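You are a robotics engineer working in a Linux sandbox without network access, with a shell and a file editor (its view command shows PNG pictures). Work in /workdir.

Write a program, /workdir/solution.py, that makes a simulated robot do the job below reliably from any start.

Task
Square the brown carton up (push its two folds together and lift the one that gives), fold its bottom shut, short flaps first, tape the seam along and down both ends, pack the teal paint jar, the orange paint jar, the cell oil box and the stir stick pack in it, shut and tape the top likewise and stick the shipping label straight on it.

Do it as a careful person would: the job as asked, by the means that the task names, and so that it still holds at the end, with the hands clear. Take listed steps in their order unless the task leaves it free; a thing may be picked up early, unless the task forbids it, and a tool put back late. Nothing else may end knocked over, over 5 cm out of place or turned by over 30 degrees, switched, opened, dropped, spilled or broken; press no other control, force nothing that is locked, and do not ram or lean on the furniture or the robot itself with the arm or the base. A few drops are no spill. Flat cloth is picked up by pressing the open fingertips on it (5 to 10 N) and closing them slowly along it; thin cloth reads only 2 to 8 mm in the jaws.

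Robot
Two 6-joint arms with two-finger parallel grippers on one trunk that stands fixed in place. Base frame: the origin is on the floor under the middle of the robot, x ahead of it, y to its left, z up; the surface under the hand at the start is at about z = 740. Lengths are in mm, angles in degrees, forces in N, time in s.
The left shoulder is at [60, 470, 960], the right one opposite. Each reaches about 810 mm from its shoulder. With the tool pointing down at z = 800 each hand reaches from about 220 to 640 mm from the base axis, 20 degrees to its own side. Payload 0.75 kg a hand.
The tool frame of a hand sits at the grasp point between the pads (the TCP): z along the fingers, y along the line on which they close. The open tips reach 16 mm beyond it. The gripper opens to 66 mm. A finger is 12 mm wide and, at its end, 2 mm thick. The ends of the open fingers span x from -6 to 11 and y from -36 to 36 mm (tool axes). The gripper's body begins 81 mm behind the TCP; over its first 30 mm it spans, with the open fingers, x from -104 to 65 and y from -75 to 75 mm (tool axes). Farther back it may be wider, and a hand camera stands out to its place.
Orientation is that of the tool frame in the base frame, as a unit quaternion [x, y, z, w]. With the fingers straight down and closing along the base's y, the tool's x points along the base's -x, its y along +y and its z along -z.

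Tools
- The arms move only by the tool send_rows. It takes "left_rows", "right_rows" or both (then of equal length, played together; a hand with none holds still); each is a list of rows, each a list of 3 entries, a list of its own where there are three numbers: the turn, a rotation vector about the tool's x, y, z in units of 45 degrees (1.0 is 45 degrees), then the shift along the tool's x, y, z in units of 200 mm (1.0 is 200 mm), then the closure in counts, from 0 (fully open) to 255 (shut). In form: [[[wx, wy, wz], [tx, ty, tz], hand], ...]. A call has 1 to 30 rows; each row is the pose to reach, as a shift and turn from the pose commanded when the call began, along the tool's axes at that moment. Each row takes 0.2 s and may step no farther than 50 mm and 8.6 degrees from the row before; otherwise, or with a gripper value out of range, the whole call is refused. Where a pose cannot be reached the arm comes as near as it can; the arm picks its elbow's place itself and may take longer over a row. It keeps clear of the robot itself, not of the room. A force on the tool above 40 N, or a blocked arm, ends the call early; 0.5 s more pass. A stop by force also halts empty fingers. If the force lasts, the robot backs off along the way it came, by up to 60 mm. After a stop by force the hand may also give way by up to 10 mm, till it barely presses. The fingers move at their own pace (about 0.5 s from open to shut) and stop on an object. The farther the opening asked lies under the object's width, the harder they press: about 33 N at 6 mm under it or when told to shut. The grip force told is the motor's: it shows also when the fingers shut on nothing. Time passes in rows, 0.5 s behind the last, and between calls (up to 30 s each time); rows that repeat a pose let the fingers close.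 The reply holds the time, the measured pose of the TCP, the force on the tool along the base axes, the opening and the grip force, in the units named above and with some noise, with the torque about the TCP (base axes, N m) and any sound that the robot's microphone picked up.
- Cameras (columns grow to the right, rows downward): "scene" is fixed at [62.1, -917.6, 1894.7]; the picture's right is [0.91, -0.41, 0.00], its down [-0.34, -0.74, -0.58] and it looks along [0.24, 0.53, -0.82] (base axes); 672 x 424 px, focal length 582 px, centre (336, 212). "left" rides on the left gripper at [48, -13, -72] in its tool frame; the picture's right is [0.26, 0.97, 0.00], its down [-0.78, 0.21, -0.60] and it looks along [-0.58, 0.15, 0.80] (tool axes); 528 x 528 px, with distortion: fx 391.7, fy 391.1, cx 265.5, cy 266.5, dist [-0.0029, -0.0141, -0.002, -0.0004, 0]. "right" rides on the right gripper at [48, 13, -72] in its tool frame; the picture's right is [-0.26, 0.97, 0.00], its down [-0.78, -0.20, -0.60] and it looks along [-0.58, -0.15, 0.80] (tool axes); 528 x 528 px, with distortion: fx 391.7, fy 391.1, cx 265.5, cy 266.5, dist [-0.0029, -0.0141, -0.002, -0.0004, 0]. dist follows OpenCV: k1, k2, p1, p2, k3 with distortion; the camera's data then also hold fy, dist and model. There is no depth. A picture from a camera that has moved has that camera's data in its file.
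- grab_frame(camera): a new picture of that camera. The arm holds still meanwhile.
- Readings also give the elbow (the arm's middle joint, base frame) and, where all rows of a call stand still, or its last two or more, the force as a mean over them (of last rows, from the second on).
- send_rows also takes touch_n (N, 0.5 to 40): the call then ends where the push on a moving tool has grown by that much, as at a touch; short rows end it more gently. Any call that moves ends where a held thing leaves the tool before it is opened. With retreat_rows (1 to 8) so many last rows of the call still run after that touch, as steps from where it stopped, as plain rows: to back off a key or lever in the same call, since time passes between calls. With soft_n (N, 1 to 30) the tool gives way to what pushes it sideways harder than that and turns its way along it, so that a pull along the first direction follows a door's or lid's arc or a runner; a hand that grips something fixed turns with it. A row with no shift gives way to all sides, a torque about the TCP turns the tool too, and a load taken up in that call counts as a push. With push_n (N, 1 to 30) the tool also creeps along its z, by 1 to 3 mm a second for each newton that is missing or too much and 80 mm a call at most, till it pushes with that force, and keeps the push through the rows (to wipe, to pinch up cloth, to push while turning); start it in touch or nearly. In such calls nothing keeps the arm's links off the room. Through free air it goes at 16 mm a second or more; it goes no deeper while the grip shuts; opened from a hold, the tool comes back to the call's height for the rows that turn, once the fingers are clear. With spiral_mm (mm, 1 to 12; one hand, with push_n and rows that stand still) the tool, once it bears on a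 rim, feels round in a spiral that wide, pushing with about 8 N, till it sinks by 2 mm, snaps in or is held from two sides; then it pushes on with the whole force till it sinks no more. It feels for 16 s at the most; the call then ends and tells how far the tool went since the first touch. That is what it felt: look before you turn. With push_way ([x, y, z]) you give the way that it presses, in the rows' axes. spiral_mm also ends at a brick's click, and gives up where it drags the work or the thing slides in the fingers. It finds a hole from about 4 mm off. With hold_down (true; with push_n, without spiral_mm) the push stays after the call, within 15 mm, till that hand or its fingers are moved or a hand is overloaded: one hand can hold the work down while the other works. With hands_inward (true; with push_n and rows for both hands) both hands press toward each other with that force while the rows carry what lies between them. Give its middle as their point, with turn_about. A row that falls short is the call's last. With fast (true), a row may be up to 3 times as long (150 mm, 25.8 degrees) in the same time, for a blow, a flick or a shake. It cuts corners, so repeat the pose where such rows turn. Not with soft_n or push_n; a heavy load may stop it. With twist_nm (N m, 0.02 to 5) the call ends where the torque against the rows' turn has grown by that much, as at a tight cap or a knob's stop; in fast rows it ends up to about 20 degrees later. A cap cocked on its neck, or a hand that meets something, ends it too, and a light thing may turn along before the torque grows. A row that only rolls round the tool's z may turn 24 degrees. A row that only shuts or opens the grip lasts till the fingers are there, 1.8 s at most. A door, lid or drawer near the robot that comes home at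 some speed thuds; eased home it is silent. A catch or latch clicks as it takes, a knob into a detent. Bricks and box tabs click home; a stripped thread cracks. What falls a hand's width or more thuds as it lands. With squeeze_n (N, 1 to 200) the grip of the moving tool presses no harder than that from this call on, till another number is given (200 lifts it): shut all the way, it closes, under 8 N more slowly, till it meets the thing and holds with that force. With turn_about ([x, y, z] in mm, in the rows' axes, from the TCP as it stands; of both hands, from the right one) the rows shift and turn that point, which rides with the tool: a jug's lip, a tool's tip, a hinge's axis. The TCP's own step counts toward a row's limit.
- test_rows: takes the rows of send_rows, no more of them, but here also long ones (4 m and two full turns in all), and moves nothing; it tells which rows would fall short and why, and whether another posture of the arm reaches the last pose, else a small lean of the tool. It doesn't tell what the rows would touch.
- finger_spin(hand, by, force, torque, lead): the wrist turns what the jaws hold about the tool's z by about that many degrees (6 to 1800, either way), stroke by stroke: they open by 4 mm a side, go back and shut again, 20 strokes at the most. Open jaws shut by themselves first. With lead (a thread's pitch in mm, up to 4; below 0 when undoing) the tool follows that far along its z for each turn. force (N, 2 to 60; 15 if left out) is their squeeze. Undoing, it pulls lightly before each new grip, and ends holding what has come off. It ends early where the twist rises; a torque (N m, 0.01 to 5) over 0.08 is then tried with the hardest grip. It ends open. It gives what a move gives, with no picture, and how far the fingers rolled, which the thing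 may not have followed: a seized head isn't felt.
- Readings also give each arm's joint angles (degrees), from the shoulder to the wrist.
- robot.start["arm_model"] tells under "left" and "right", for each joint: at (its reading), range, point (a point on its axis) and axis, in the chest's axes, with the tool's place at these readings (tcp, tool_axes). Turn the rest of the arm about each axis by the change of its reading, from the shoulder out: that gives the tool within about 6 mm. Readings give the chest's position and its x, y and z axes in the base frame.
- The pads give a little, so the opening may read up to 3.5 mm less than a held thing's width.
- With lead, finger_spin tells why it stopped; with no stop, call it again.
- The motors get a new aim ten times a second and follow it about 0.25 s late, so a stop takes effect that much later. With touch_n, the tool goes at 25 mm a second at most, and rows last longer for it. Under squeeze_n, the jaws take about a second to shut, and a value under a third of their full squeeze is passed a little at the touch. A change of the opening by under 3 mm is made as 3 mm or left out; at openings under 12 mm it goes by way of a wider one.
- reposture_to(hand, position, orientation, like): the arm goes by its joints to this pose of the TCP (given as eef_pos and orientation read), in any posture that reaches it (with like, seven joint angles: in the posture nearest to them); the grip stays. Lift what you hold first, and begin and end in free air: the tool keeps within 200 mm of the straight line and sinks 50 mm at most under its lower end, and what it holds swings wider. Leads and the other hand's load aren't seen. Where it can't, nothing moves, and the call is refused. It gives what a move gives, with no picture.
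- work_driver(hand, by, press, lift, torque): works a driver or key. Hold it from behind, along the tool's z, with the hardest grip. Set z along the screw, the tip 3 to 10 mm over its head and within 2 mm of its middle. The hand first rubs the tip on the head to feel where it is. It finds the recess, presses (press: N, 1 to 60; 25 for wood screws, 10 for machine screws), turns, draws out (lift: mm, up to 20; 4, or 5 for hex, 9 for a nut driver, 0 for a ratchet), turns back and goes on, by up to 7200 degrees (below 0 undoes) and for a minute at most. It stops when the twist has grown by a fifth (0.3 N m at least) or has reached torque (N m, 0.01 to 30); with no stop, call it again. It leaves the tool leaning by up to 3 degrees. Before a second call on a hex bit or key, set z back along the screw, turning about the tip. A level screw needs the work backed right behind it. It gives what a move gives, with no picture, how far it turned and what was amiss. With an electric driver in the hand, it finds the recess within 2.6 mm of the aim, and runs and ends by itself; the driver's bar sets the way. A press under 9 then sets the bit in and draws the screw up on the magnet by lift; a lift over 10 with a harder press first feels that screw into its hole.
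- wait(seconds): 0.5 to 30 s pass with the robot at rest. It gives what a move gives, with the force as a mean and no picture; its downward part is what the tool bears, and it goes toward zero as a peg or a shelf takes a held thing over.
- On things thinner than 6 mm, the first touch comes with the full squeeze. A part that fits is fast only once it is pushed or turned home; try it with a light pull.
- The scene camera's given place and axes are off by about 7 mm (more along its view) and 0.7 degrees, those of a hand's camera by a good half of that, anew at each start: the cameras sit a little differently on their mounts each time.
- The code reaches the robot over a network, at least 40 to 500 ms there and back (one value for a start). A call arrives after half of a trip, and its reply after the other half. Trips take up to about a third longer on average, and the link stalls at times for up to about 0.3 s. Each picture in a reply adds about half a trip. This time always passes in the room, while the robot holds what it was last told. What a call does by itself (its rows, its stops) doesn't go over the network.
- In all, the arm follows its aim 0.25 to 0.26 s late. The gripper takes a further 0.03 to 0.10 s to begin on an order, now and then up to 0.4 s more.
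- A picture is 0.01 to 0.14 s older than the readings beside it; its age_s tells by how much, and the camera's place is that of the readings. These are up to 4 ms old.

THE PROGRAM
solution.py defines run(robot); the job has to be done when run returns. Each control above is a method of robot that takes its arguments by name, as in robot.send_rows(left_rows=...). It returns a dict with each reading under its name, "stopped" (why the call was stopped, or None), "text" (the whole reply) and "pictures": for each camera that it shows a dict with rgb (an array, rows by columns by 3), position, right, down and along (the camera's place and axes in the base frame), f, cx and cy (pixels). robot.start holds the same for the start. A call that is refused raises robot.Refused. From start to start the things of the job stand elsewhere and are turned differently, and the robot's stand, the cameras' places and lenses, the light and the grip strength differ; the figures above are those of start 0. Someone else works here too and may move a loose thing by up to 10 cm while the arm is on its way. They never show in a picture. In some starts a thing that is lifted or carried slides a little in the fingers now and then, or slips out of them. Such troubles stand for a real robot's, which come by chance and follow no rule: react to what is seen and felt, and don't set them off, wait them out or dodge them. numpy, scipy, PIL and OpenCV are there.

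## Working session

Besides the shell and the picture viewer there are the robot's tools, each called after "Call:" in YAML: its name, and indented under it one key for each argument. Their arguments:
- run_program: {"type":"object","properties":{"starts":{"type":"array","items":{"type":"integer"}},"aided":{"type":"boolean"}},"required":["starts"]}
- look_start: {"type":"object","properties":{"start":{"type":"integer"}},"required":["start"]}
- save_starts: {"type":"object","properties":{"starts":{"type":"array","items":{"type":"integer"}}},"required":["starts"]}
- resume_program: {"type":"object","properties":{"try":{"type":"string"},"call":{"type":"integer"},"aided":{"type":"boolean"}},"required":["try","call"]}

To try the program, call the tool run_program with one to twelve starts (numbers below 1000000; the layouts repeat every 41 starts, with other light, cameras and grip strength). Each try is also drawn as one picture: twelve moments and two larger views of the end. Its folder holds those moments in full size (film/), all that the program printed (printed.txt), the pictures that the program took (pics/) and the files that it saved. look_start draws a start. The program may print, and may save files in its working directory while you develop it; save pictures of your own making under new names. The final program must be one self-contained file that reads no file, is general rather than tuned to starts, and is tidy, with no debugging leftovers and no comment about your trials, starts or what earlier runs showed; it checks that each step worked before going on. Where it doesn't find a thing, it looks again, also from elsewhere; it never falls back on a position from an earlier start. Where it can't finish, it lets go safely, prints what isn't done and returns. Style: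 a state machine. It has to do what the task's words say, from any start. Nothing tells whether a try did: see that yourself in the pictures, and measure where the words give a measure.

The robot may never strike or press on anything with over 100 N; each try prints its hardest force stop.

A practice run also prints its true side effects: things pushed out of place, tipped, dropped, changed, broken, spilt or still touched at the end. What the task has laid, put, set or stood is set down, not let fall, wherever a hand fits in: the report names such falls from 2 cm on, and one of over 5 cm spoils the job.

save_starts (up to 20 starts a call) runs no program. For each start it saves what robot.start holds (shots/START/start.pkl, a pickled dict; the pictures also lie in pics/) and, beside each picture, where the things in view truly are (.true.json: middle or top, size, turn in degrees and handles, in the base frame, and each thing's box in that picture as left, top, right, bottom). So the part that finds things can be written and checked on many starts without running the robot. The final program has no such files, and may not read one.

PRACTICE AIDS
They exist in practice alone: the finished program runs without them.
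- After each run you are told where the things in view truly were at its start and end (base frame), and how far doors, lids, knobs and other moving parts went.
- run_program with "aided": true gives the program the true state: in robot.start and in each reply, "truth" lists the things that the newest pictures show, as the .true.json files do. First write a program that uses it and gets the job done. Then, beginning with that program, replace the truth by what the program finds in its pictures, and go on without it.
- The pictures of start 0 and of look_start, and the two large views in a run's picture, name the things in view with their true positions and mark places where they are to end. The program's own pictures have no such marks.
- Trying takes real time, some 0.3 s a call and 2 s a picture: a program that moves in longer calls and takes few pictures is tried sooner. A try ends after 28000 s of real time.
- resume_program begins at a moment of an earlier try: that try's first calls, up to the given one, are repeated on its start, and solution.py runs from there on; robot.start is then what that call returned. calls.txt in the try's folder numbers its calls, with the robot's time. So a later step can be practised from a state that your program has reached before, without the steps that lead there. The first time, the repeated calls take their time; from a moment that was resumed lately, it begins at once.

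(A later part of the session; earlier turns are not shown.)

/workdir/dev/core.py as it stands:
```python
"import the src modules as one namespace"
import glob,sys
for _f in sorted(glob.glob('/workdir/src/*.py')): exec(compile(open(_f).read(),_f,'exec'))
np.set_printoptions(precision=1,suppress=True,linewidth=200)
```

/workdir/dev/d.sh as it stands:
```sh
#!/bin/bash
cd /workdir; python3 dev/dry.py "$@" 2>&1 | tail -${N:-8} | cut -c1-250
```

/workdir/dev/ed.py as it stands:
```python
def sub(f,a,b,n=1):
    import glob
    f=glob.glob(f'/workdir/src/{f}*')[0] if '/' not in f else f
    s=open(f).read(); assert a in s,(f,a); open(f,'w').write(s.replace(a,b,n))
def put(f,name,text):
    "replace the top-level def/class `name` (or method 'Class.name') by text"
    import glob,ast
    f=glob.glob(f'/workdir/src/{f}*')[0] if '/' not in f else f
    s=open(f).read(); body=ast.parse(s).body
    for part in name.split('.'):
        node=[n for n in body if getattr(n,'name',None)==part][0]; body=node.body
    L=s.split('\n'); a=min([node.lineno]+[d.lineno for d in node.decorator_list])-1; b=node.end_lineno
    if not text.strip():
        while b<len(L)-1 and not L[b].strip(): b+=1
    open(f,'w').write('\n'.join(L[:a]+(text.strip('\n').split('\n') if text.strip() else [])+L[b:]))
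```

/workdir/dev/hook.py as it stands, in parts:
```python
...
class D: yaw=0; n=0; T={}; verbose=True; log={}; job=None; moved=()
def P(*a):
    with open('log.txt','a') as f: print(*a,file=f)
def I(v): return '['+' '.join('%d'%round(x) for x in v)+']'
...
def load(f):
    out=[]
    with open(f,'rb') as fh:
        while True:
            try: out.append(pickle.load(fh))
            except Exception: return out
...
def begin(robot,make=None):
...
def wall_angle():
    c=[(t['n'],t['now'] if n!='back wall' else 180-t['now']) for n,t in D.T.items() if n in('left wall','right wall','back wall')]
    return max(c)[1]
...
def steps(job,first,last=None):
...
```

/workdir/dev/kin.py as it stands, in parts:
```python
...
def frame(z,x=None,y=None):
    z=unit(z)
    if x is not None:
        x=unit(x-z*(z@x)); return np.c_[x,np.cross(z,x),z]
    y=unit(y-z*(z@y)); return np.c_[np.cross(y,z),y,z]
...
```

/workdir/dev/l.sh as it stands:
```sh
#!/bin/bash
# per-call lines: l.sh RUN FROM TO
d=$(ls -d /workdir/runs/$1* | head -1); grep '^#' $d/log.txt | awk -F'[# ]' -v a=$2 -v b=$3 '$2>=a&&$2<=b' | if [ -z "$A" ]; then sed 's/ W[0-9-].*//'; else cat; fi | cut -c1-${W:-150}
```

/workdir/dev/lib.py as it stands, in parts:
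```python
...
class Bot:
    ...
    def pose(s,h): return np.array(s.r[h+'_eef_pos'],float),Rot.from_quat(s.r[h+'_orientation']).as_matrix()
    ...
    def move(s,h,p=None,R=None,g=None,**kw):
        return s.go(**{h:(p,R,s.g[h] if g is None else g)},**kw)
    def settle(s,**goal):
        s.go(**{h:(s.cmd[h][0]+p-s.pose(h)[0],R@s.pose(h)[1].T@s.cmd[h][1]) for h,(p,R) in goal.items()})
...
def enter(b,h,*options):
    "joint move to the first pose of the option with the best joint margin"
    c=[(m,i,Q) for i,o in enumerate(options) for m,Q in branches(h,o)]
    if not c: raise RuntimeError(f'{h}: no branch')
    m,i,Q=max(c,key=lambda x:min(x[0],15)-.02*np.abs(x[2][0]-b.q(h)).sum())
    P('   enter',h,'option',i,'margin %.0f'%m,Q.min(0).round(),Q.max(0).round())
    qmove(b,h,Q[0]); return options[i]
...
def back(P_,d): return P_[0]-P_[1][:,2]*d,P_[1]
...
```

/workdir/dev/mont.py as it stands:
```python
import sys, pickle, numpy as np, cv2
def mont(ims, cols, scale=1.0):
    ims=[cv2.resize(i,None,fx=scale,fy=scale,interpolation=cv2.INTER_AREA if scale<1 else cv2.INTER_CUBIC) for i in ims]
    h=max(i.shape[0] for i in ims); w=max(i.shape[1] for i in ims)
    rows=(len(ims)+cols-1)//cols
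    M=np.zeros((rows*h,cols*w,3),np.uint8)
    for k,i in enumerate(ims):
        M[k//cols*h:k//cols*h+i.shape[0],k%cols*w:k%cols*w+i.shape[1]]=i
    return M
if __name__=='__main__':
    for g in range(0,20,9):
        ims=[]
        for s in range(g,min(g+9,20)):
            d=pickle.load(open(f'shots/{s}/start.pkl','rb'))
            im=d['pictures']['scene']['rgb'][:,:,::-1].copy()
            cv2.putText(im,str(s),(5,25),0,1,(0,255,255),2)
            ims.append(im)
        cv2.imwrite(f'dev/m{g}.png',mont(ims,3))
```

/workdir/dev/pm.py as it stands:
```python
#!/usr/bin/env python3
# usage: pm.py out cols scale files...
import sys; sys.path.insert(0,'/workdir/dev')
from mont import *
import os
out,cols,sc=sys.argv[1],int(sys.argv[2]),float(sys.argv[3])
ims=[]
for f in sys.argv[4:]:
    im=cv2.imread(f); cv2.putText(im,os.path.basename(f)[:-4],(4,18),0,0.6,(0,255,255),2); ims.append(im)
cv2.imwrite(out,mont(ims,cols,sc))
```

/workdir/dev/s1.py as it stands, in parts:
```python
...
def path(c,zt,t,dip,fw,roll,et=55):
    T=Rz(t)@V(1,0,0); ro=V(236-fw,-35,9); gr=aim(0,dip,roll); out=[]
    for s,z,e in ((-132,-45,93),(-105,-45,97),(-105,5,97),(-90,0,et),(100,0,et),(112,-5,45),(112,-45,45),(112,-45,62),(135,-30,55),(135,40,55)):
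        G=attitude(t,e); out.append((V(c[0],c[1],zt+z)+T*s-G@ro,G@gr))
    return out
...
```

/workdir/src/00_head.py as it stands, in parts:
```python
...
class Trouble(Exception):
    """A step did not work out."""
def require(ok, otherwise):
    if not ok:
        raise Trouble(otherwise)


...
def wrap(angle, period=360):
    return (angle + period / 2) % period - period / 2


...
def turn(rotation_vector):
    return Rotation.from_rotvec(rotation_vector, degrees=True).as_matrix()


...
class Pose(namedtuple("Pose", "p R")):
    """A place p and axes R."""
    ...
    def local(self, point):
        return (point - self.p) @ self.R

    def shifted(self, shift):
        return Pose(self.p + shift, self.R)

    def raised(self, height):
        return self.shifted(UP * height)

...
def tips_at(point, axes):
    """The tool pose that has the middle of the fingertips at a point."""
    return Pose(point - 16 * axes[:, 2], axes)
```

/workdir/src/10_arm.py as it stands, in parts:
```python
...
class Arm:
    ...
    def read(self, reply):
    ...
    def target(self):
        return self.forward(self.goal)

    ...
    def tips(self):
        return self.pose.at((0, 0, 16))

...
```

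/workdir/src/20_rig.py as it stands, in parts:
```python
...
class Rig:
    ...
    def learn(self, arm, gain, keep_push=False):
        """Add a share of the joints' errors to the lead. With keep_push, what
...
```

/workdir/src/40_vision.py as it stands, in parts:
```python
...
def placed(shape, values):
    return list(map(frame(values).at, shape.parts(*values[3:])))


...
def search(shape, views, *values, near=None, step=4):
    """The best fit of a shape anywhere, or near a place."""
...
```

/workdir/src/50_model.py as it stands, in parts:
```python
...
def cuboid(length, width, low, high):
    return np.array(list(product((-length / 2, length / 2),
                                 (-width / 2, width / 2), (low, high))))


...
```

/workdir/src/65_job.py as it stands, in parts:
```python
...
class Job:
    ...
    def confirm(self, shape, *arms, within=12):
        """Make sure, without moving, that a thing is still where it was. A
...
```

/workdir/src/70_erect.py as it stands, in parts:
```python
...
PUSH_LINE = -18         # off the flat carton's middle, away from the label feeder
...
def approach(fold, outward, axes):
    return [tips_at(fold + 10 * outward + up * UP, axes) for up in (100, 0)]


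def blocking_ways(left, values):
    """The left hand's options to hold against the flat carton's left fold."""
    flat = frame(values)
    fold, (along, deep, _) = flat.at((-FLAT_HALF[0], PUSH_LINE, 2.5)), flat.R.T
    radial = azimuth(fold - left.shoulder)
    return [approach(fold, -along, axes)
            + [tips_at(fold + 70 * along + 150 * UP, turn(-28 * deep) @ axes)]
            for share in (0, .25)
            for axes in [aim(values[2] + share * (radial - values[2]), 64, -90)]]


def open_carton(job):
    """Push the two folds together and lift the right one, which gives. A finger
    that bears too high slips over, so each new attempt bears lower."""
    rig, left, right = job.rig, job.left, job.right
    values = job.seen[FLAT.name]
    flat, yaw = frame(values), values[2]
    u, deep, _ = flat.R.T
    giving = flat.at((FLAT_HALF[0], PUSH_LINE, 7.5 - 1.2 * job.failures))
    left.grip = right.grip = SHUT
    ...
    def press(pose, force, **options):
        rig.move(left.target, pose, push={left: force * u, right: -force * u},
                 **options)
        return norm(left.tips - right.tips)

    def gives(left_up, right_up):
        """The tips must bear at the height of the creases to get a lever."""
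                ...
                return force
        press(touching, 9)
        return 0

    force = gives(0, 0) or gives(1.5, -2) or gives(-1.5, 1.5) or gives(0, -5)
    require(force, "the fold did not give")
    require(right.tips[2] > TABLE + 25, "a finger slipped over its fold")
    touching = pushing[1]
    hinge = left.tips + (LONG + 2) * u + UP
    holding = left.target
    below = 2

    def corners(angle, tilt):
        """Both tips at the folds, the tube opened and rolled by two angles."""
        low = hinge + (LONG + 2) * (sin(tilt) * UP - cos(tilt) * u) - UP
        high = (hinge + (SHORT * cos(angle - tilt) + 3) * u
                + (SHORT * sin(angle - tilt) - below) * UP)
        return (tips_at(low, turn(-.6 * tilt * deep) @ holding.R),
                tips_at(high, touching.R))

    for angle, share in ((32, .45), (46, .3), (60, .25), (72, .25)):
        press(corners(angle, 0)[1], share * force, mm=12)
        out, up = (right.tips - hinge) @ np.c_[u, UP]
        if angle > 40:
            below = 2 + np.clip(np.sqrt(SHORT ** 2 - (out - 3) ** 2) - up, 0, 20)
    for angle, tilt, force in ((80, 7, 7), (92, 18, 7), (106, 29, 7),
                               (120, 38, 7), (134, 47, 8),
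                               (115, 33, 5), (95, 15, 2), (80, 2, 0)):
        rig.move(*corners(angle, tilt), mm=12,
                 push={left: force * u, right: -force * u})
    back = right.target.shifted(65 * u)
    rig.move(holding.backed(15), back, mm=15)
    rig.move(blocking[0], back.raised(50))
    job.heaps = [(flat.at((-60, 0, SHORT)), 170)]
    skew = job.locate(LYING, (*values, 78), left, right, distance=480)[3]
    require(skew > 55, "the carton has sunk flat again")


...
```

```bash
cd /workdir && cat > dev/sq.py <<'P'
import glob,re,sys
for f in sorted(sum([glob.glob(f'/workdir/runs/{a}*/log.txt') for a in sys.argv[1:]],[])):
    L=open(f).read().split('\n'); tab=re.search(r'table (\S+)',' '.join(L))
    for i,l in enumerate(L):
        if 'con #' in l and 'flat' in l:
            R=[re.match(r'#(\d+) l \[(\S+) (\S+) (\S+)\] e\[.*?\] F\[(\S+) (\S+) (\S+)\] g\S+ r \[(\S+) (\S+) (\S+)\] e\[.*?\] F\[(\S+) (\S+) (\S+)\] g\S+ W(\S+)',x) for x in L[i+1:i+16]]
            R=[[int(v) for v in m.groups()] for m in R if m]
            k=[j for j,r in enumerate(R) if r[9]>753]
            if not k: continue
            k=k[0]; print(f.split('/')[3].replace('_start',' '),tab and tab[1],l.split('q')[1][3:].split(' d')[0],'#%d'%R[k-1][0],' '.join(f"{r[3]-740}/{r[9]-740}:W{r[13]}" for r in R[k-2:k+5]))
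P
python3 dev/sq.py 119 122 123
```

```text
119 102 -1.2 [386 -222 -75] #130 2/9:W2 2/9:W2 2/19:W6 2/32:W11 2/49:W17 2/63:W23 2/84:W33
119 106 1.5 [359 -221 -86] #146 1/8:W2 1/9:W2 1/18:W2 1/31:W2 1/46:W2 1/60:W2 1/75:W2
119 112 -2.2 [410 -220 -92] #143 1/10:W2 1/9:W2 6/20:W2 4/7:W2 7/7:W2 9/8:W2 12/18:W2
119 112 -2.2 [411 -220 -88] #199 2/8:W2 1/8:W2 1/19:W6 1/32:W11 1/48:W17 1/62:W23 1/84:W33
119 115 -0.5 [350 -222 -84] #170 1/8:W2 1/10:W2 1/19:W5 1/31:W10 2/47:W17 1/60:W22 2/84:W32
119 82 -1.0 [360 -220 -82] #129 1/9:W2 1/9:W2 1/20:W6 1/32:W11 1/48:W17 1/63:W23 1/84:W32
119 83 -0.5 [377 -270 -89] #117 0/9:W2 0/9:W2 0/20:W6 0/32:W10 1/48:W17 0/62:W23 0/82:W31
119 86 -1.8 [407 -223 -91] #130 2/8:W2 2/8:W2 2/18:W6 2/32:W11 2/46:W17 2/61:W23 3/84:W33
119 89 -1.5 [400 -160 -86] #97 2/10:W2 2/10:W2 2/19:W5 2/32:W10 2/48:W17 2/64:W24 1/83:W32
119 92 -1.8 [360 -203 -93] #110 2/8:W2 2/8:W2 1/19:W6 1/30:W10 1/47:W17 1/60:W22 2/75:W29
122 109 2.0 [377 -238 -76] #121 2/10:W2 2/10:W2 2/20:W5 2/33:W10 2/49:W17 2/62:W22 2/84:W31
122 115 0.0 [349 -223 -84] #171 2/8:W2 1/10:W2 1/19:W6 1/32:W11 2/47:W17 2/60:W22 1/82:W31
122 116 -1.5 [352 -223 -83] #169 0/9:W2 0/9:W2 0/18:W5 0/32:W11 0/49:W17 0/61:W22 1/82:W31
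122 82 -0.8 [360 -220 -82] #130 1/9:W2 1/9:W2 1/20:W6 1/33:W11 1/47:W17 1/62:W23 2/83:W32
122 84 -4.5 [360 -232 -84] #141 2/10:W2 7/10:W2 9/20:W2
122 84 -4.5 [359 -248 -78] #166 0/10:W2 1/10:W2 7/20:W2
122 84 -4.5 [349 -221 -89] #205 0/8:W2 1/7:W2 0/19:W6 1/33:W11 1/47:W17 1/60:W23 1/82:W32
122 86 -1.5 [404 -223 -90] #131 0/7:W2 0/7:W2 0/18:W6 0/33:W11 0/47:W17 0/61:W23 1/81:W31
122 87 -1.8 [381 -194 -82] #135 1/10:W2 1/10:W2 1/19:W5 1/32:W10 1/48:W16 1/62:W22 1/79:W29
122 92 -2.0 [355 -217 -88] #111 1/7:W2 1/7:W2 1/18:W6 1/30:W10 1/47:W17 1/60:W22 1/76:W29
122 95 2.0 [409 -214 -88] #131 3/7:W2 3/6:W2 3/18:W2 3/30:W2 3/45:W2 3/59:W2 3/74:W2
122 99 5.0 [348 -247 -90] #171 1/9:W2 1/9:W2 1/19:W6 1/32:W11 1/48:W17 1/62:W23 1/83:W32
123 107 3.5 [359 -217 -85] #134 2/7:W2 2/7:W2 2/18:W2 1/29:W2 1/45:W2 1/59:W2 1/72:W2
123 110 -2.8 [460 -195 -87] #118 3/7:W2 8/7:W2 10/20:W2
123 110 -2.8 [409 -203 -95] #155 4/7:W2 6/7:W2 7/20:W2
123 110 -2.8 [397 -217 -89] #193 2/5:W2 2/4:W2 2/16:W6 2/28:W10 1/43:W16 1/58:W22 1/84:W33
123 114 3.2 [359 -205 -94] #154 3/7:W2 3/7:W2 4/19:W2 3/30:W2 4/45:W2 4/58:W2 4/68:W2
123 114 3.2 [358 -203 -95] #220 3/6:W2 3/6:W2 4/16:W2 4/29:W2 3/43:W2 3/56:W2
123 114 3.2 [364 -210 -94] #250 4/4:W2 4/4:W2 4/16:W2 4/27:W4 4/42:W16 4/57:W22 4/85:W34
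123 118 -0.5 [369 -206 -93] #124 2/5:W2 2/5:W2 2/18:W2 2/29:W2 2/44:W2 2/57:W2 1/72:W2
123 118 -0.5 [372 -213 -93] #154 2/6:W2 2/6:W2 2/17:W2 2/29:W2 2/42:W2 2/57:W2 2/71:W2
123 118 -0.5 [353 -174 -90] #198 -1/5:W2 0/5:W2 -1/15:W2 0/28:W2 0/43:W2 0/55:W2 -1/70:W2
123 85 0.5 [411 -219 -88] #132 2/6:W2 2/6:W2 2/18:W2 2/30:W2 2/45:W2 2/59:W2 2/73:W2
123 88 -2.5 [380 -223 -76] #118 
123 88 -2.5 [382 -229 -76] #148 2/6:W2 2/8:W2 2/18:W6 1/30:W11 2/47:W17 2/61:W23 2/83:W33
123 92 -2.2 [355 -218 -89] #121 5/8:W2 6/8:W2 9/18:W2
123 92 -2.2 [359 -196 -94] #146 2/6:W2 1/6:W2 1/16:W2 1/30:W2 1/43:W2 1/56:W2 1/73:W28
123 93 -0.5 [381 -204 -94] #108 0/5:W2 0/5:W2 0/16:W2 0/29:W2 0/44:W2 0/57:W2 0/71:W2
123 93 -0.5 [380 -204 -94] #175 3/5:W2 3/5:W2 3/16:W2 3/27:W2 3/43:W2 3/56:W2 3/65:W2
123 93 -0.5 [386 -212 -93] #206 0/5:W2 0/5:W2 0/14:W2 0/27:W2 0/41:W2 0/55:W2 0/70:W2
123 97 -2.2 [362 -201 -90] #118 2/8:W2 2/8:W2 2/17:W5 3/30:W10 2/45:W16 3/59:W22 3/84:W32
123 99 -3.5 [348 -220 -91] #145 1/8:W2 1/8:W2 1/18:W5 1/29:W10 1/45:W16 1/59:W22 1/81:W32
```

```bash
cd /workdir && cat > /tmp/t.py <<'P'
import sys; sys.path.insert(0,'/workdir/dev')
from hook import *
for run,a,b in(('123_start93',111,119),('123_start118',127,131)):
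  for n,k,v in load(f'/workdir/runs/{run}/states.bin'):
    if a<=n<=b:
        j,_,T,r=pickle.loads(v); m=j.left; print(n,I(m.q),(m.q-m.goal).round(1),'bias',m.bias.round(1),'sent',I(m.sent.p),I(m.told.p),I(m.push))
P
python3 /tmp/t.py | sed 's/  */ /g'; A=1 dev/l.sh 123_start118 125 131 | cut -c1-120
```

```text
111 [51 50 75 28 39 28] [-0.2 0.1 0.2 -0.3 0.4 0. ] bias [ 0. 0. -0. -0. 0. 0.] sent [321 -65 776] [370 -16 752] [-1 -22 0]
112 [51 50 75 28 39 28] [ 0. 0.1 0.3 -0.4 0.1 0.4] bias [ 0. 0. -0. -0. 0. 0.] sent [314 -70 778] [369 -18 752] [-2 -25 0]
113 [51 50 75 28 39 28] [ 0. 0.1 0.1 -0.2 0.3 0. ] bias [ 0. 0. -0. -0. 0. 0.] sent [309 -74 779] [368 -18 752] [-2 -27 0]
114 [50 50 75 27 40 28] [-0.9 0. 0.1 -0.8 0.9 0.3] bias [ 0. 0. -0. -0. 0. 0.] sent [352 -42 769] [376 -12 752] [-1 -9 0]
115 [44 48 79 27 39 25] [-6. -0.3 0.7 -2.4 1.3 -0.2] bias [ 0. 0. -0. -0. 0. 0.] sent [376 -12 778] [415 37 752] [0 0 0]
116 [45 48 79 28 38 26] [-5.8 -0.1 0.6 -1.4 0.3 0.6] bias [ 2.7 0.1 -0.3 2.2 -1.2 0.1] sent [353 -34 769] [415 32 752] [0 0 0]
117 [51 48 79 30 37 25] [ 0.4 -0. 0.6 1. -0.8 -0.7] bias [ 7.9 0.2 -0.9 3.5 -1.4 -0.2] sent [307 -63 773] [366 -9 754] [0 0 0]
118 [51 49 76 29 38 28] [-0.2 -0.4 1.3 1.1 -1.2 -0.5] bias [ 7.9 0.2 -0.9 3.5 -1.4 -0.2] sent [303 -75 773] [370 -17 754] [0 0 0]
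119 [50 50 76 27 40 28] [-0.9 -0.1 0.7 -0.6 0.6 -0.3] bias [ 0. 0. -0. 0. -0. -0.] sent [352 -42 771] [374 -10 752] [-1 -9 0]
127 [53 48 78 28 37 29] [-0.3 0.2 -0.3 -0.5 0.3 0. ] bias [ 0. 0. -0. 0. -0. -0.] sent [316 -68 782] [364 -24 759] [-1 -22 0]
128 [53 48 78 28 37 29] [-0.3 0.2 -0.4 -0.5 0.4 -0.2] bias [ 0. 0. -0. 0. -0. -0.] sent [309 -73 783] [364 -24 759] [-1 -25 0]
131 [53 48 78 28 37 29] [ 0. 0. -0.1 -0.2 0.2 0.1] bias [0. 0. 0. 0. 0. 0.] sent [368 -29 775] [364 -23 759] [0 0 0]
#125 l [363 -25 742] e[3 2 0] F[-6 24 5] g0 r [343 -384 758] e[1 -3 0] F[4 -17 -8] g0 W2
#126 l [363 -25 742] e[3 1 0] F[6 15 4] g0 r [340 -383 769] e[-2 -3 0] F[1 -19 -7] g0 W2
#127 l [363 -25 742] e[3 2 -1] F[0 24 6] g0 r [341 -382 784] e[-1 -2 1] F[-3 -22 -6] g0 W2
#128 l [363 -25 742] e[3 2 -1] F[-2 31 6] g0 r [342 -380 797] e[0 0 1] F[-2 -25 -4] g0 W2
#131 l [363 -24 741] e[-1 1 0] F[-1 2 -2] g0 r [342 -378 812] e[0 0 0] F[2 0 -2] g0 W2
```

```bash
cd /workdir && cat > /tmp/t.py <<'P'
import sys,re,collections; sys.path.insert(0,'/workdir/dev')
from hook import *
C=collections.defaultdict(list); big=[]
for f in sorted(glob.glob('/workdir/runs/123_*/states.bin')):
  for n,k,v in load(f):
    j,_,T,r=pickle.loads(v)
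    for l in r['text'].split('\n'):
        if not re.match(r'(left|right)_|t:|chest',l): C[re.sub(r'-?[\d.]+','#',l)[:230]].append((f.split('/')[3][9:],n))
    for m in j.rig.arms:
        d=norm(m.sent.p-m.told.p)
        if d>55: big.append((f.split('/')[3][9:],j.state[:9],m.name[0],round(d)))
for k,v in C.items(): print(len(v),v[:4],k)
B=collections.defaultdict(int)
for a,s,m,d in big: B[s,m,a]=max(B[s,m,a],d)
print(sorted(B.items()))
P
python3 /tmp/t.py | cut -c1-1500
```

```text
3491 [('107', 4), ('107', 6), ('107', 8), ('107', 10)] left joints allow a turn about the tool's z of: [#, #]
4353 [('107', 4), ('107', 38), ('107', 40), ('107', 42)] right joints allow a turn about the tool's z of: [#, #]
207 [('107', 353), ('107', 359), ('107', 360), ('107', 361)] heard: rip
14 [('107', 362), ('107', 482), ('110', 417), ('114', 464)] heard: snap
13 [('107', 479), ('114', 935), ('118', 852), ('118', 879)] heard: snap, rip
142 [('107', 785), ('107', 786), ('107', 787), ('107', 788)] stops so far: #, the hardest at # N
1429 [('114', 226), ('114', 227), ('114', 228), ('114', 229)] stops so far: #
2 [('114', 908), ('85', 871)] heard: rip, snap, rip
4 [('118', 433), ('118', 861), ('97', 750), ('99', 424)] heard: rip, rip
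5 [('118', 880), ('88', 801), ('92', 802), ('97', 763)] heard: rip, snap
[(('square up', 'l', '107'), 65), (('square up', 'l', '110'), 72), (('square up', 'l', '114'), 119), (('square up', 'l', '118'), 85), (('square up', 'l', '85'), 85), (('square up', 'l', '92'), 76), (('square up', 'l', '93'), 93), (('square up', 'l', '97'), 64), (('square up', 'l', '99'), 64), (('square up', 'r', '88'), 85)]
```

```bash
cd /workdir && python3 - <<'P'
import sys; sys.path.insert(0,'dev')
from ed import *
s=open('src/70_erect.py').read()
a=s.index('def open_carton'); b=s.index('    hinge = left.tips')
s=s[:a]+'''def feel_table(rig, poses):
    """Both hands' poses at the heights at which their tips touch the table."""
    rig.move(*[pose.raised(8) for pose in poses], mm=25)
    rig.settle(*rig.arms)
    rig.move(*[pose.raised(-6) for pose in poses], mm=5, relax=False)
    return [pose.raised(arm.tips[2] - TABLE) for arm, pose in zip(rig.arms, poses)]


def press_folds(rig, poses, force, **options):
    rig.move(*poses, push={rig.left: force, rig.right: -force}, **options)
    return norm(rig.left.tips - rig.right.tips)


def bear_on_folds(rig, beside, inward):
    """Bring both tips against the folds at just the heights that they have
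    beside them. Returns their distance."""
    rig.move(*beside, mm=10)
    rig.settle(*rig.arms, within=1)
    poses = beside[0].shifted(11 * inward), beside[1].shifted(-11 * inward)
    for _ in range(4):
        press_folds(rig, poses, .5 * inward, mm=6, relax=False)
        off = [arm for arm in rig.arms if abs(arm.pose.p[2] - arm.target.p[2]) > .6]
        if not off:
            break
        for arm in off:
            rig.learn(arm, .7, keep_push=True)
    return press_folds(rig, poses, 9 * inward, relax=False)


def start_fold(rig, on_table, inward):
    """Squeeze the flat carton and lift its right fold until it gives. There is
    a lever only if the tips bear at the heights of the creases."""
    left, right = rig.arms
    for heights in ((1.2, 8), (.5, 9.5), (2, 6.5), (1.2, 2.5)):
        span = bear_on_folds(rig, list(map(Pose.raised, on_table, heights)), inward)
        held, lifted = left.target, right.target
        for force, lift in ((14, 10), (17, 22), (19, 36), (20, 48), (20, 62)):
            if press_folds(rig, (held, lifted.raised(lift)), force * inward,
                           relax=False) < span - 5.5:
                require(right.tips[2] > TABLE + 25, "a finger slipped over its fold")
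                return
        press_folds(rig, (held, lifted), 9 * inward, mm=15)
    raise Trouble("the fold did not give")


def open_carton(job):
    """Push the two folds together and lift the right one, which gives. Then
    fold the tube far past square, since it springs back."""
    rig, left, right = job.rig, job.left, job.right
    values = job.seen[FLAT.name]
    flat, yaw = frame(values), values[2]
    u, deep, _ = flat.R.T
    giving = flat.at((FLAT_HALF[0], PUSH_LINE, 0))
    left.grip = right.grip = SHUT
    blocking = job.enter(left, *blocking_ways(left, values))
    pushing = job.enter(right, *[
        approach(giving, u, axes) + [tips_at(giving - 150 * u + 148 * UP, axes)]
        for roll in (0, 180) for dip in (88, 78)
        for axes in [turn(24 * deep) @ aim(yaw + 90, dip, roll)]])
    job.confirm(FLAT, left, right, None)
    start_fold(rig, feel_table(rig, (blocking[1], pushing[1])), u)
'''+s[b:]
s=s.replace('tips_at(high, touching.R)','tips_at(high, pushing[1].R)')
s=s.replace('''    for angle, share in ((32, .45), (46, .3), (60, .25), (72, .25)):
        press(corners(angle, 0)[1], share * force, mm=12)
''','''    for angle, force in ((32, 11), (46, 7.5), (60, 6), (72, 6)):
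        press_folds(rig, (holding, corners(angle, 0)[1]), force * u, mm=12)
''')
s=s.replace('''        rig.move(*corners(angle, tilt), mm=12,
                 push={left: force * u, right: -force * u})
''','''        press_folds(rig, corners(angle, tilt), force * u, mm=12)
''')
s=s.replace('flat.at((-FLAT_HALF[0], PUSH_LINE, 2.5))','flat.at((-FLAT_HALF[0], PUSH_LINE, 0))')
open('src/70_erect.py','w').write(s)
P
cp dev/exp.py dev/exp_full.py
cat > dev/exp.py <<'P'
from hook import *
def scan(rig,on_table,inward):
    D.verbose=False; left,right=rig.arms
    P('floor',[round(p.at((0,0,16))[2]-TABLE,1) for p in on_table])
    for hl in (0,1.3,2.6):
        o=[]
        for hr in (5,6.5,8,9.5,11):
            n=D.n; span=bear_on_folds(rig,list(map(Pose.raised,on_table,(hl,hr))),inward); n=D.n-n
            held,lifted=left.target,right.target; z=[round(a.pose.p[2]-p.p[2],1) for a,p in zip(rig.arms,on_table)]; r='-'
            for f in (9,11,14,17,20):
                if press_folds(rig,(held,lifted.raised(10)),f*inward,relax=False)<span-5.5: r='slip%d'%f; break
                if wall_angle()>3.5: r=f; break
            o.append(f'{z[0]}/{z[1]}:{r}({n})')
            press_folds(rig,(held,lifted),5*inward)
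            if 'slip' in str(r): break
        P('  ',*o)
    raise SystemError
core.start_fold=scan
def run(robot):
    j=begin(robot); steps(j,'square up','square up')
P
grep "== square" runs/123_start{93,110,107}/log.txt; dev/d.sh 123_start93 $(grep -m1 "== square" runs/123_start93/log.txt | sed 's/.*@//') | tail -5 | cut -c1-200
```

```text
runs/123_start93/log.txt:== square up @96
runs/123_start93/log.txt:== square up @163
runs/123_start93/log.txt:== square up @194
runs/123_start110/log.txt:== square up @106
runs/123_start110/log.txt:== square up @144
runs/123_start110/log.txt:== square up @181
runs/123_start107/log.txt:== square up @122
FAILED 240 SystemError() [('exp.py', 20), ('90_main.py', 59), ('70_erect.py', 91), ('exp.py', 17)]
dry end 240
```

Call:
resume_program:
  try: "123_start93"
  call: 96
  aided: true

```text
start 93: the program ran to its end; ended at 286 s after 21 calls; force stops 1, the hardest at 45 N; side effects: none; picture: runs/124_start93/film.png
truly, at the start (base frame, mm): brown carton middle [384.0, -130.0, 742.0], turned -94.0 degrees; teal paint jar middle [420.0, 173.0, 769.0], turned -90.0 degrees; brown carton inside top [339.0, -127.0, 818.0], turned -94.0 degrees; orange paint jar middle [420.0, 73.0, 769.0], turned -90.0 degrees; cell oil box middle [320.0, 188.0, 766.0], turned -90.0 degrees; stir stick pack middle [320.0, 85.0, 761.0], turned -90.0 degrees; shipping label middle [554.0, 53.0, 815.0], turned -90.0 degrees; brown carton left bottom flap middle [301.0, -94.0, 748.0], turned to 0.0 degrees (shut 90.0, open 0.0); order board middle [365.0, 123.0, 744.0], turned -90.0 degrees; brown carton left wall middle [386.0, -100.0, 748.0], turned to 2.0 degrees (shut 90.0, open 0.0); brown carton front bottom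 flap middle [295.0, -124.0, 742.0], turned to 0.0 degrees (shut 90.0, open 0.0); brown carton back bottom flap middle [285.0, -273.0, 751.0], turned to 0.0 degrees (shut 90.0, open 0.0); brown carton left top flap middle [471.0, -105.0, 748.0], turned to 0.0 degrees (shut 90.0, open 0.0); brown carton back wall middle [374.0, -279.0, 751.0], turned to 178.0 degrees (shut 90.0, open 0.0); brown carton front top flap middle [473.0, -136.0, 742.0], turned to 0.0 degrees (shut 90.0, open 0.0); brown carton right bottom flap middle [287.0, -304.0, 744.0], turned to -0.0 degrees (shut 90.0, open 0.0)
truly, at the end (base frame, mm): brown carton middle [384.0, -128.0, 742.0], turned -94.0 degrees; teal paint jar middle [424.0, 204.0, 769.0], turned -90.0 degrees; brown carton inside top [340.0, -125.0, 818.0], turned -94.0 degrees; orange paint jar middle [423.0, 104.0, 769.0], turned -90.0 degrees; cell oil box middle [324.0, 220.0, 766.0], turned -90.0 degrees; stir stick pack middle [323.0, 117.0, 761.0], turned -90.0 degrees; shipping label middle [554.0, 53.0, 815.0], turned -90.0 degrees; red tape gun middle [439.0, -568.0, 777.0], turned 2.0 degrees; tape gun board middle [440.0, -577.0, 744.0], turned -90.0 degrees; brown carton right wall middle [372.0, -308.0, 744.0], turned to 2.0 degrees (shut 90.0, open 0.0); brown carton back wall middle [374.0, -278.0, 751.0], turned to 178.0 degrees (shut 90.0, open 0.0); brown carton right top flap middle [457.0, -314.0, 744.0], turned to -0.0 degrees (shut 90.0, open 0.0); brown carton right bottom flap middle [287.0, -302.0, 744.0], turned to -0.0 degrees (shut 90.0, open 0.0); brown carton back top flap middle [463.0, -284.0, 751.0], turned to 0.0 degrees (shut 90.0, open 0.0); brown carton back bottom flap middle [285.0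, -272.0, 751.0], turned to 0.0 degrees (shut 90.0, open 0.0)
truly, parts that move: brown carton left bottom flap turns from 90 (shut) to 0 (open) degrees: 0 at the start, 0 to 0 on the way, 0 at the end; brown carton left wall turns from 90 (shut) to 0 (open) degrees: 2 at the start, 2 to 2 on the way, 2 at the end; brown carton front bottom flap turns from 90 (shut) to 0 (open) degrees: 0 at the start, 0 to 0 on the way, 0 at the end; brown carton back bottom flap turns from 90 (shut) to 0 (open) degrees: 0 at the start, 0 to 0 on the way, 0 at the end; brown carton left top flap turns from 90 (shut) to 0 (open) degrees: 0 at the start, 0 to 0 on the way, 0 at the end; brown carton back wall turns from 90 (shut) to 0 (open) degrees: 178 at the start, 178 to 178 on the way, 178 at the end; brown carton front top flap turns from 90 (shut) to 0 (open) degrees: 0 at the start, 0 to 0 on the way, 0 at the end; brown carton right bottom flap turns from 90 (shut) to 0 (open) degrees: -0 at the start, -0 to -0 on the way, -0 at the end
```

Call:
resume_program:
  try: "123_start110"
  call: 106
  aided: true

```text
start 110: the program ran to its end; ended at 283 s after 37 calls; force stops 0; side effects: order board was pushed out of place; picture: runs/125_start110/film.png
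truly, at the start (base frame, mm): brown carton middle [461.0, -124.0, 742.0], turned -88.0 degrees; teal paint jar middle [490.0, 182.0, 769.0], turned -103.0 degrees; brown carton inside top [417.0, -126.0, 818.0], turned -88.0 degrees; orange paint jar middle [468.0, 85.0, 769.0], turned -103.0 degrees; cell oil box middle [395.0, 219.0, 766.0], turned -103.0 degrees; stir stick pack middle [373.0, 118.0, 761.0], turned -103.0 degrees; shipping label middle [621.0, 131.0, 815.0], turned -83.0 degrees; brown carton left bottom flap middle [375.0, -98.0, 748.0], turned to 0.0 degrees (shut 90.0, open 0.0); order board middle [425.0, 146.0, 744.0], turned -103.0 degrees; brown carton front bottom flap middle [372.0, -128.0, 742.0], turned to 0.0 degrees (shut 90.0, open 0.0); brown carton left wall middle [460.0, -94.0, 748.0], turned to 2.0 degrees (shut 90.0, open 0.0); brown carton back bottom flap middle [379.0, -278.0, 751.0], turned to 0.0 degrees (shut 90.0, open 0.0); brown carton right bottom flap middle [384.0, -308.0, 744.0], turned to -0.0 degrees (shut 90.0, open 0.0); brown carton back wall middle [467.0, -274.0, 751.0], turned to 178.0 degrees (shut 90.0, open 0.0); brown carton left top flap middle [545.0, -91.0, 748.0], turned to 0.0 degrees (shut 90.0, open 0.0); brown carton front top flap middle [550.0, -121.0, 742.0], turned to 0.0 degrees (shut 90.0, open 0.0)
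truly, at the end (base frame, mm): brown carton middle [450.0, -143.0, 742.0], turned -81.0 degrees; teal paint jar middle [495.0, 238.0, 769.0], turned -105.0 degrees; brown carton inside top [406.0, -150.0, 819.0], turned -81.0 degrees; orange paint jar middle [470.0, 141.0, 769.0], turned -105.0 degrees; cell oil box middle [401.0, 278.0, 766.0], turned -105.0 degrees; stir stick pack middle [376.0, 178.0, 761.0], turned -104.0 degrees; shipping label middle [621.0, 131.0, 815.0], turned -83.0 degrees; brown carton right wall middle [479.0, -321.0, 744.0], turned to 2.0 degrees (shut 90.0, open 0.0); brown carton right bottom flap middle [395.0, -334.0, 744.0], turned to 0.0 degrees (shut 90.0, open 0.0); brown carton back wall middle [474.0, -291.0, 751.0], turned to 178.0 degrees (shut 90.0, open 0.0); brown carton back bottom flap middle [386.0, -305.0, 751.0], turned to 0.0 degrees (shut 90.0, open 0.0); brown carton left wall middle [446.0, -113.0, 748.0], turned to 2.0 degrees (shut 90.0, open 0.0); brown carton left bottom flap middle [362.0, -127.0, 748.0], turned to 0.0 degrees (shut 90.0, open 0.0); brown carton left top flap middle [529.0, -100.0, 748.0], turned to 0.0 degrees (shut 90.0, open 0.0); brown carton right top flap middle [563.0, -307.0, 744.0], turned to 0.0 degrees (shut 90.0, open 0.0); brown carton back top flap middle [562.0, -277.0, 751.0], turned to 0.0 degrees (shut 90.0, open 0.0)
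truly, parts that move: brown carton left bottom flap turns from 90 (shut) to 0 (open) degrees: 0 at the start, 0 to 0 on the way, 0 at the end; brown carton front bottom flap turns from 90 (shut) to 0 (open) degrees: 0 at the start, 0 to 0 on the way, -0 at the end; brown carton left wall turns from 90 (shut) to 0 (open) degrees: 2 at the start, 2 to 2 on the way, 2 at the end; brown carton back bottom flap turns from 90 (shut) to 0 (open) degrees: 0 at the start, 0 to 0 on the way, 0 at the end; brown carton right bottom flap turns from 90 (shut) to 0 (open) degrees: -0 at the start, -0 to -0 on the way, 0 at the end; brown carton back wall turns from 90 (shut) to 0 (open) degrees: 178 at the start, 178 to 178 on the way, 178 at the end; brown carton left top flap turns from 90 (shut) to 0 (open) degrees: 0 at the start, 0 to 0 on the way, 0 at the end; brown carton front top flap turns from 90 (shut) to 0 (open) degrees: 0 at the start, 0 to 0 on the way, 0 at the end
```

```bash
cd /workdir && for r in $(ls -d runs/12[45]_*); do grep -A8 -B2 floor $r/log.txt | cut -c1-170; done
```

```text
#115 r [458 -382 749] e[2 0 1] F[-8 0 3] g0 W2
#116 l [438 -3 737] e[1 0 3] F[-7 8 3] g0 r [465 -382 747] e[8 0 13] F[-12 1 24] g0 W2
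floor [np.float64(-3.0), np.float64(7.3)]
   2.5/4.6:slip11(7)
   2.6/9.9:slip11(6)
   2.2/4.6:slip11(7)
FAILED 145 SystemError() [('exp.py', 20), ('90_main.py', 59), ('70_erect.py', 91), ('exp.py', 17)]
```

```bash
cd /workdir && head -20 runs/124_start93/log.txt | cut -c1-150 | tail -14;  head -12 runs/125_start110/log.txt | cut -c1-150 | tail -7; grep -E "loc.*flat" runs/123_start110/log.txt runs/123_start93/log.txt | cut -c1-120
```

```text
#105 r [351 -392 748] e[1 0 0] F[2 0 4] g0 W2
    STOPPED 106 stopped in row 6 (right hand): the force on the tool passed its limit at 45 N (the readings are from
#108 l [376 -12 740] e[0 0 0] F[-1 1 0] g0 r [350 -393 742] e[0 0 0] F[0 -1 -2] g0 W2
! TROUBLE 108 square up: stopped in row 6 (right hand): the force on the tool passed its limit at 45 N (the readings are from after the stop); the com
#109 l [375 -16 744] e[-1 -3 3] F[5 -8 -2] g12 W2
#110 r [350 -389 744] e[0 3 1] F[0 1 7] g11 W2
#111 r [350 -392 791] e[0 0 -1] F[1 2 -6] g12 W2
#112 r [348 -393 842] e[-2 0 -1] F[0 0 -6] g12 W2
#113 r [349 -393 892] e[-1 -1 0] F[0 0 -5] g12 W2
#114 r [374 -472 1113] e[0 -2 -1] F[1 0 -4] g12 W2
#115 l [375 -12 790] e[0 1 0] F[1 -1 -6] g12 W2
#116 l [374 -12 839] e[-2 0 -2] F[1 0 -6] g12 W2
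#117 l [375 -12 889] e[-1 0 -1] F[0 0 -6] g12 W2
#118 l [374 469 1114] e[0 -1 0] F[7 0 4] g12 W2
#114 l [437 -2 748] e[0 1 0] F[-7 6 4] g0 r [454 -383 748] e[-3 0 0] F[-5 0 6] g0 W2
#115 r [458 -382 749] e[2 0 1] F[-8 0 3] g0 W2
#116 l [438 -3 737] e[1 0 3] F[-7 8 3] g0 r [465 -382 747] e[8 0 13] F[-12 1 24] g0 W2
floor [np.float64(-3.0), np.float64(7.3)]
   2.5/4.6:slip11(7)
   2.6/9.9:slip11(6)
   2.2/4.6:slip11(7)
runs/123_start110/log.txt:  loc #108 flat c q48,61,61,61,61,0 [465 -192 -87] d[3 3 1] 
runs/123_start110/log.txt:  loc #133 flat c q49,56,56,57,57,56 [469 -161 -93] d[4 -1 1] 
runs/123_start110/log.txt:  loc #146 flat c q55,63,63,64,64,63 [413 -202 -96] d[2 1 -1] 
runs/123_start110/log.txt:  loc #170 flat c q50,56,56,56,56,56 [439 -164 -102] d[3 -1 1] 
runs/123_start110/log.txt:  loc #183 flat c q55,65,65,65,0,42 [399 -214 -89] d[0 1 0] 
runs/123_start93/log.txt:  loc #98 flat c q95 [381 -204 -94] d[1 1 0] 
runs/123_start93/log.txt:  loc #165 flat c q91 [380 -204 -94] d[1 1 0] 
runs/123_start93/log.txt:  loc #196 flat c q91 [386 -212 -93] d[1 0 0] 
```

```bash
cd /workdir && cat > /tmp/t.py <<'P'
import sys; sys.path.insert(0,'/workdir/dev')
from hook import *
for f in sorted(glob.glob('/workdir/runs/123_*/states.bin')):
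    for n,k,v in load(f):
        j,_,T,r=pickle.loads(v)
        if j.state=='clear space': break
    b,g=T['tape gun board'],T['red tape gun']; B=frame((*b['centre'][:2],b['yaw'])); G=frame((*g['handles'][0][:2],g['yaw'])); c=B.at(cuboid(*b['size'][:2],0,0))
    fl=j.seen['flat carton']
    print(f.split('/')[3][9:],b['size'],'in gun',I(G.local(B.p)[:2]),round(wrap(b['yaw']+90-g['yaw'])),'ymax',round(c[:,1].max()),'gun edge',round(G.at(GUN_OUTLINE)[:,1].max()),'flat',I(fl),'ymin',round(np.vstack(placed(FLAT,fl))[:,1].min()))
P
python3 /tmp/t.py; ls runs/123_start110/L10[678]*
```

```text
107 [170.0, 340.0, 8.0] in gun [95 9] -2 ymax -535 gun edge -555 flat [413 -324 -109] ymin -533
110 [170.0, 340.0, 8.0] in gun [94 8] -2 ymax -436 gun edge -447 flat [465 -192 -87] ymin -376
114 [170.0, 340.0, 8.0] in gun [95 8] -2 ymax -419 gun edge -435 flat [460 -190 -83] ymin -381
118 [170.0, 340.0, 8.0] in gun [94 8] -2 ymax -408 gun edge -436 flat [450 -142 -55] ymin -359
85 [170.0, 340.0, 8.0] in gun [95 8] -2 ymax -506 gun edge -546 flat [414 -271 -100] ymin -468
88 [170.0, 340.0, 8.0] in gun [95 9] -2 ymax -396 gun edge -438 flat [382 -221 -76] ymin -424
92 [170.0, 340.0, 8.0] in gun [95 8] -2 ymax -400 gun edge -433 flat [385 -173 -103] ymin -374
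93 [170.0, 340.0, 8.0] in gun [94 9] -2 ymax -492 gun edge -504 flat [381 -204 -93] ymin -389
97 [170.0, 340.0, 8.0] in gun [95 7] -2 ymax -392 gun edge -418 flat [361 -200 -89] ymin -382
99 [170.0, 340.0, 8.0] in gun [95 9] -2 ymax -527 gun edge -577 flat [416 -311 -113] ymin -523
runs/123_start110/L107_right.pkl
runs/123_start110/L107_right.png
runs/123_start110/L108_scene.pkl
runs/123_start110/L108_scene.png
```

```bash
cd /workdir && ls runs/125_start110/L*.png; python3 dev/pm.py dev/a.png 2 0.8 runs/123_start110/L107_right.png runs/125_start110/L*right.png
```

```text
runs/125_start110/L111_left.png
runs/125_start110/L112_right.png
runs/125_start110/L113_scene.png
```

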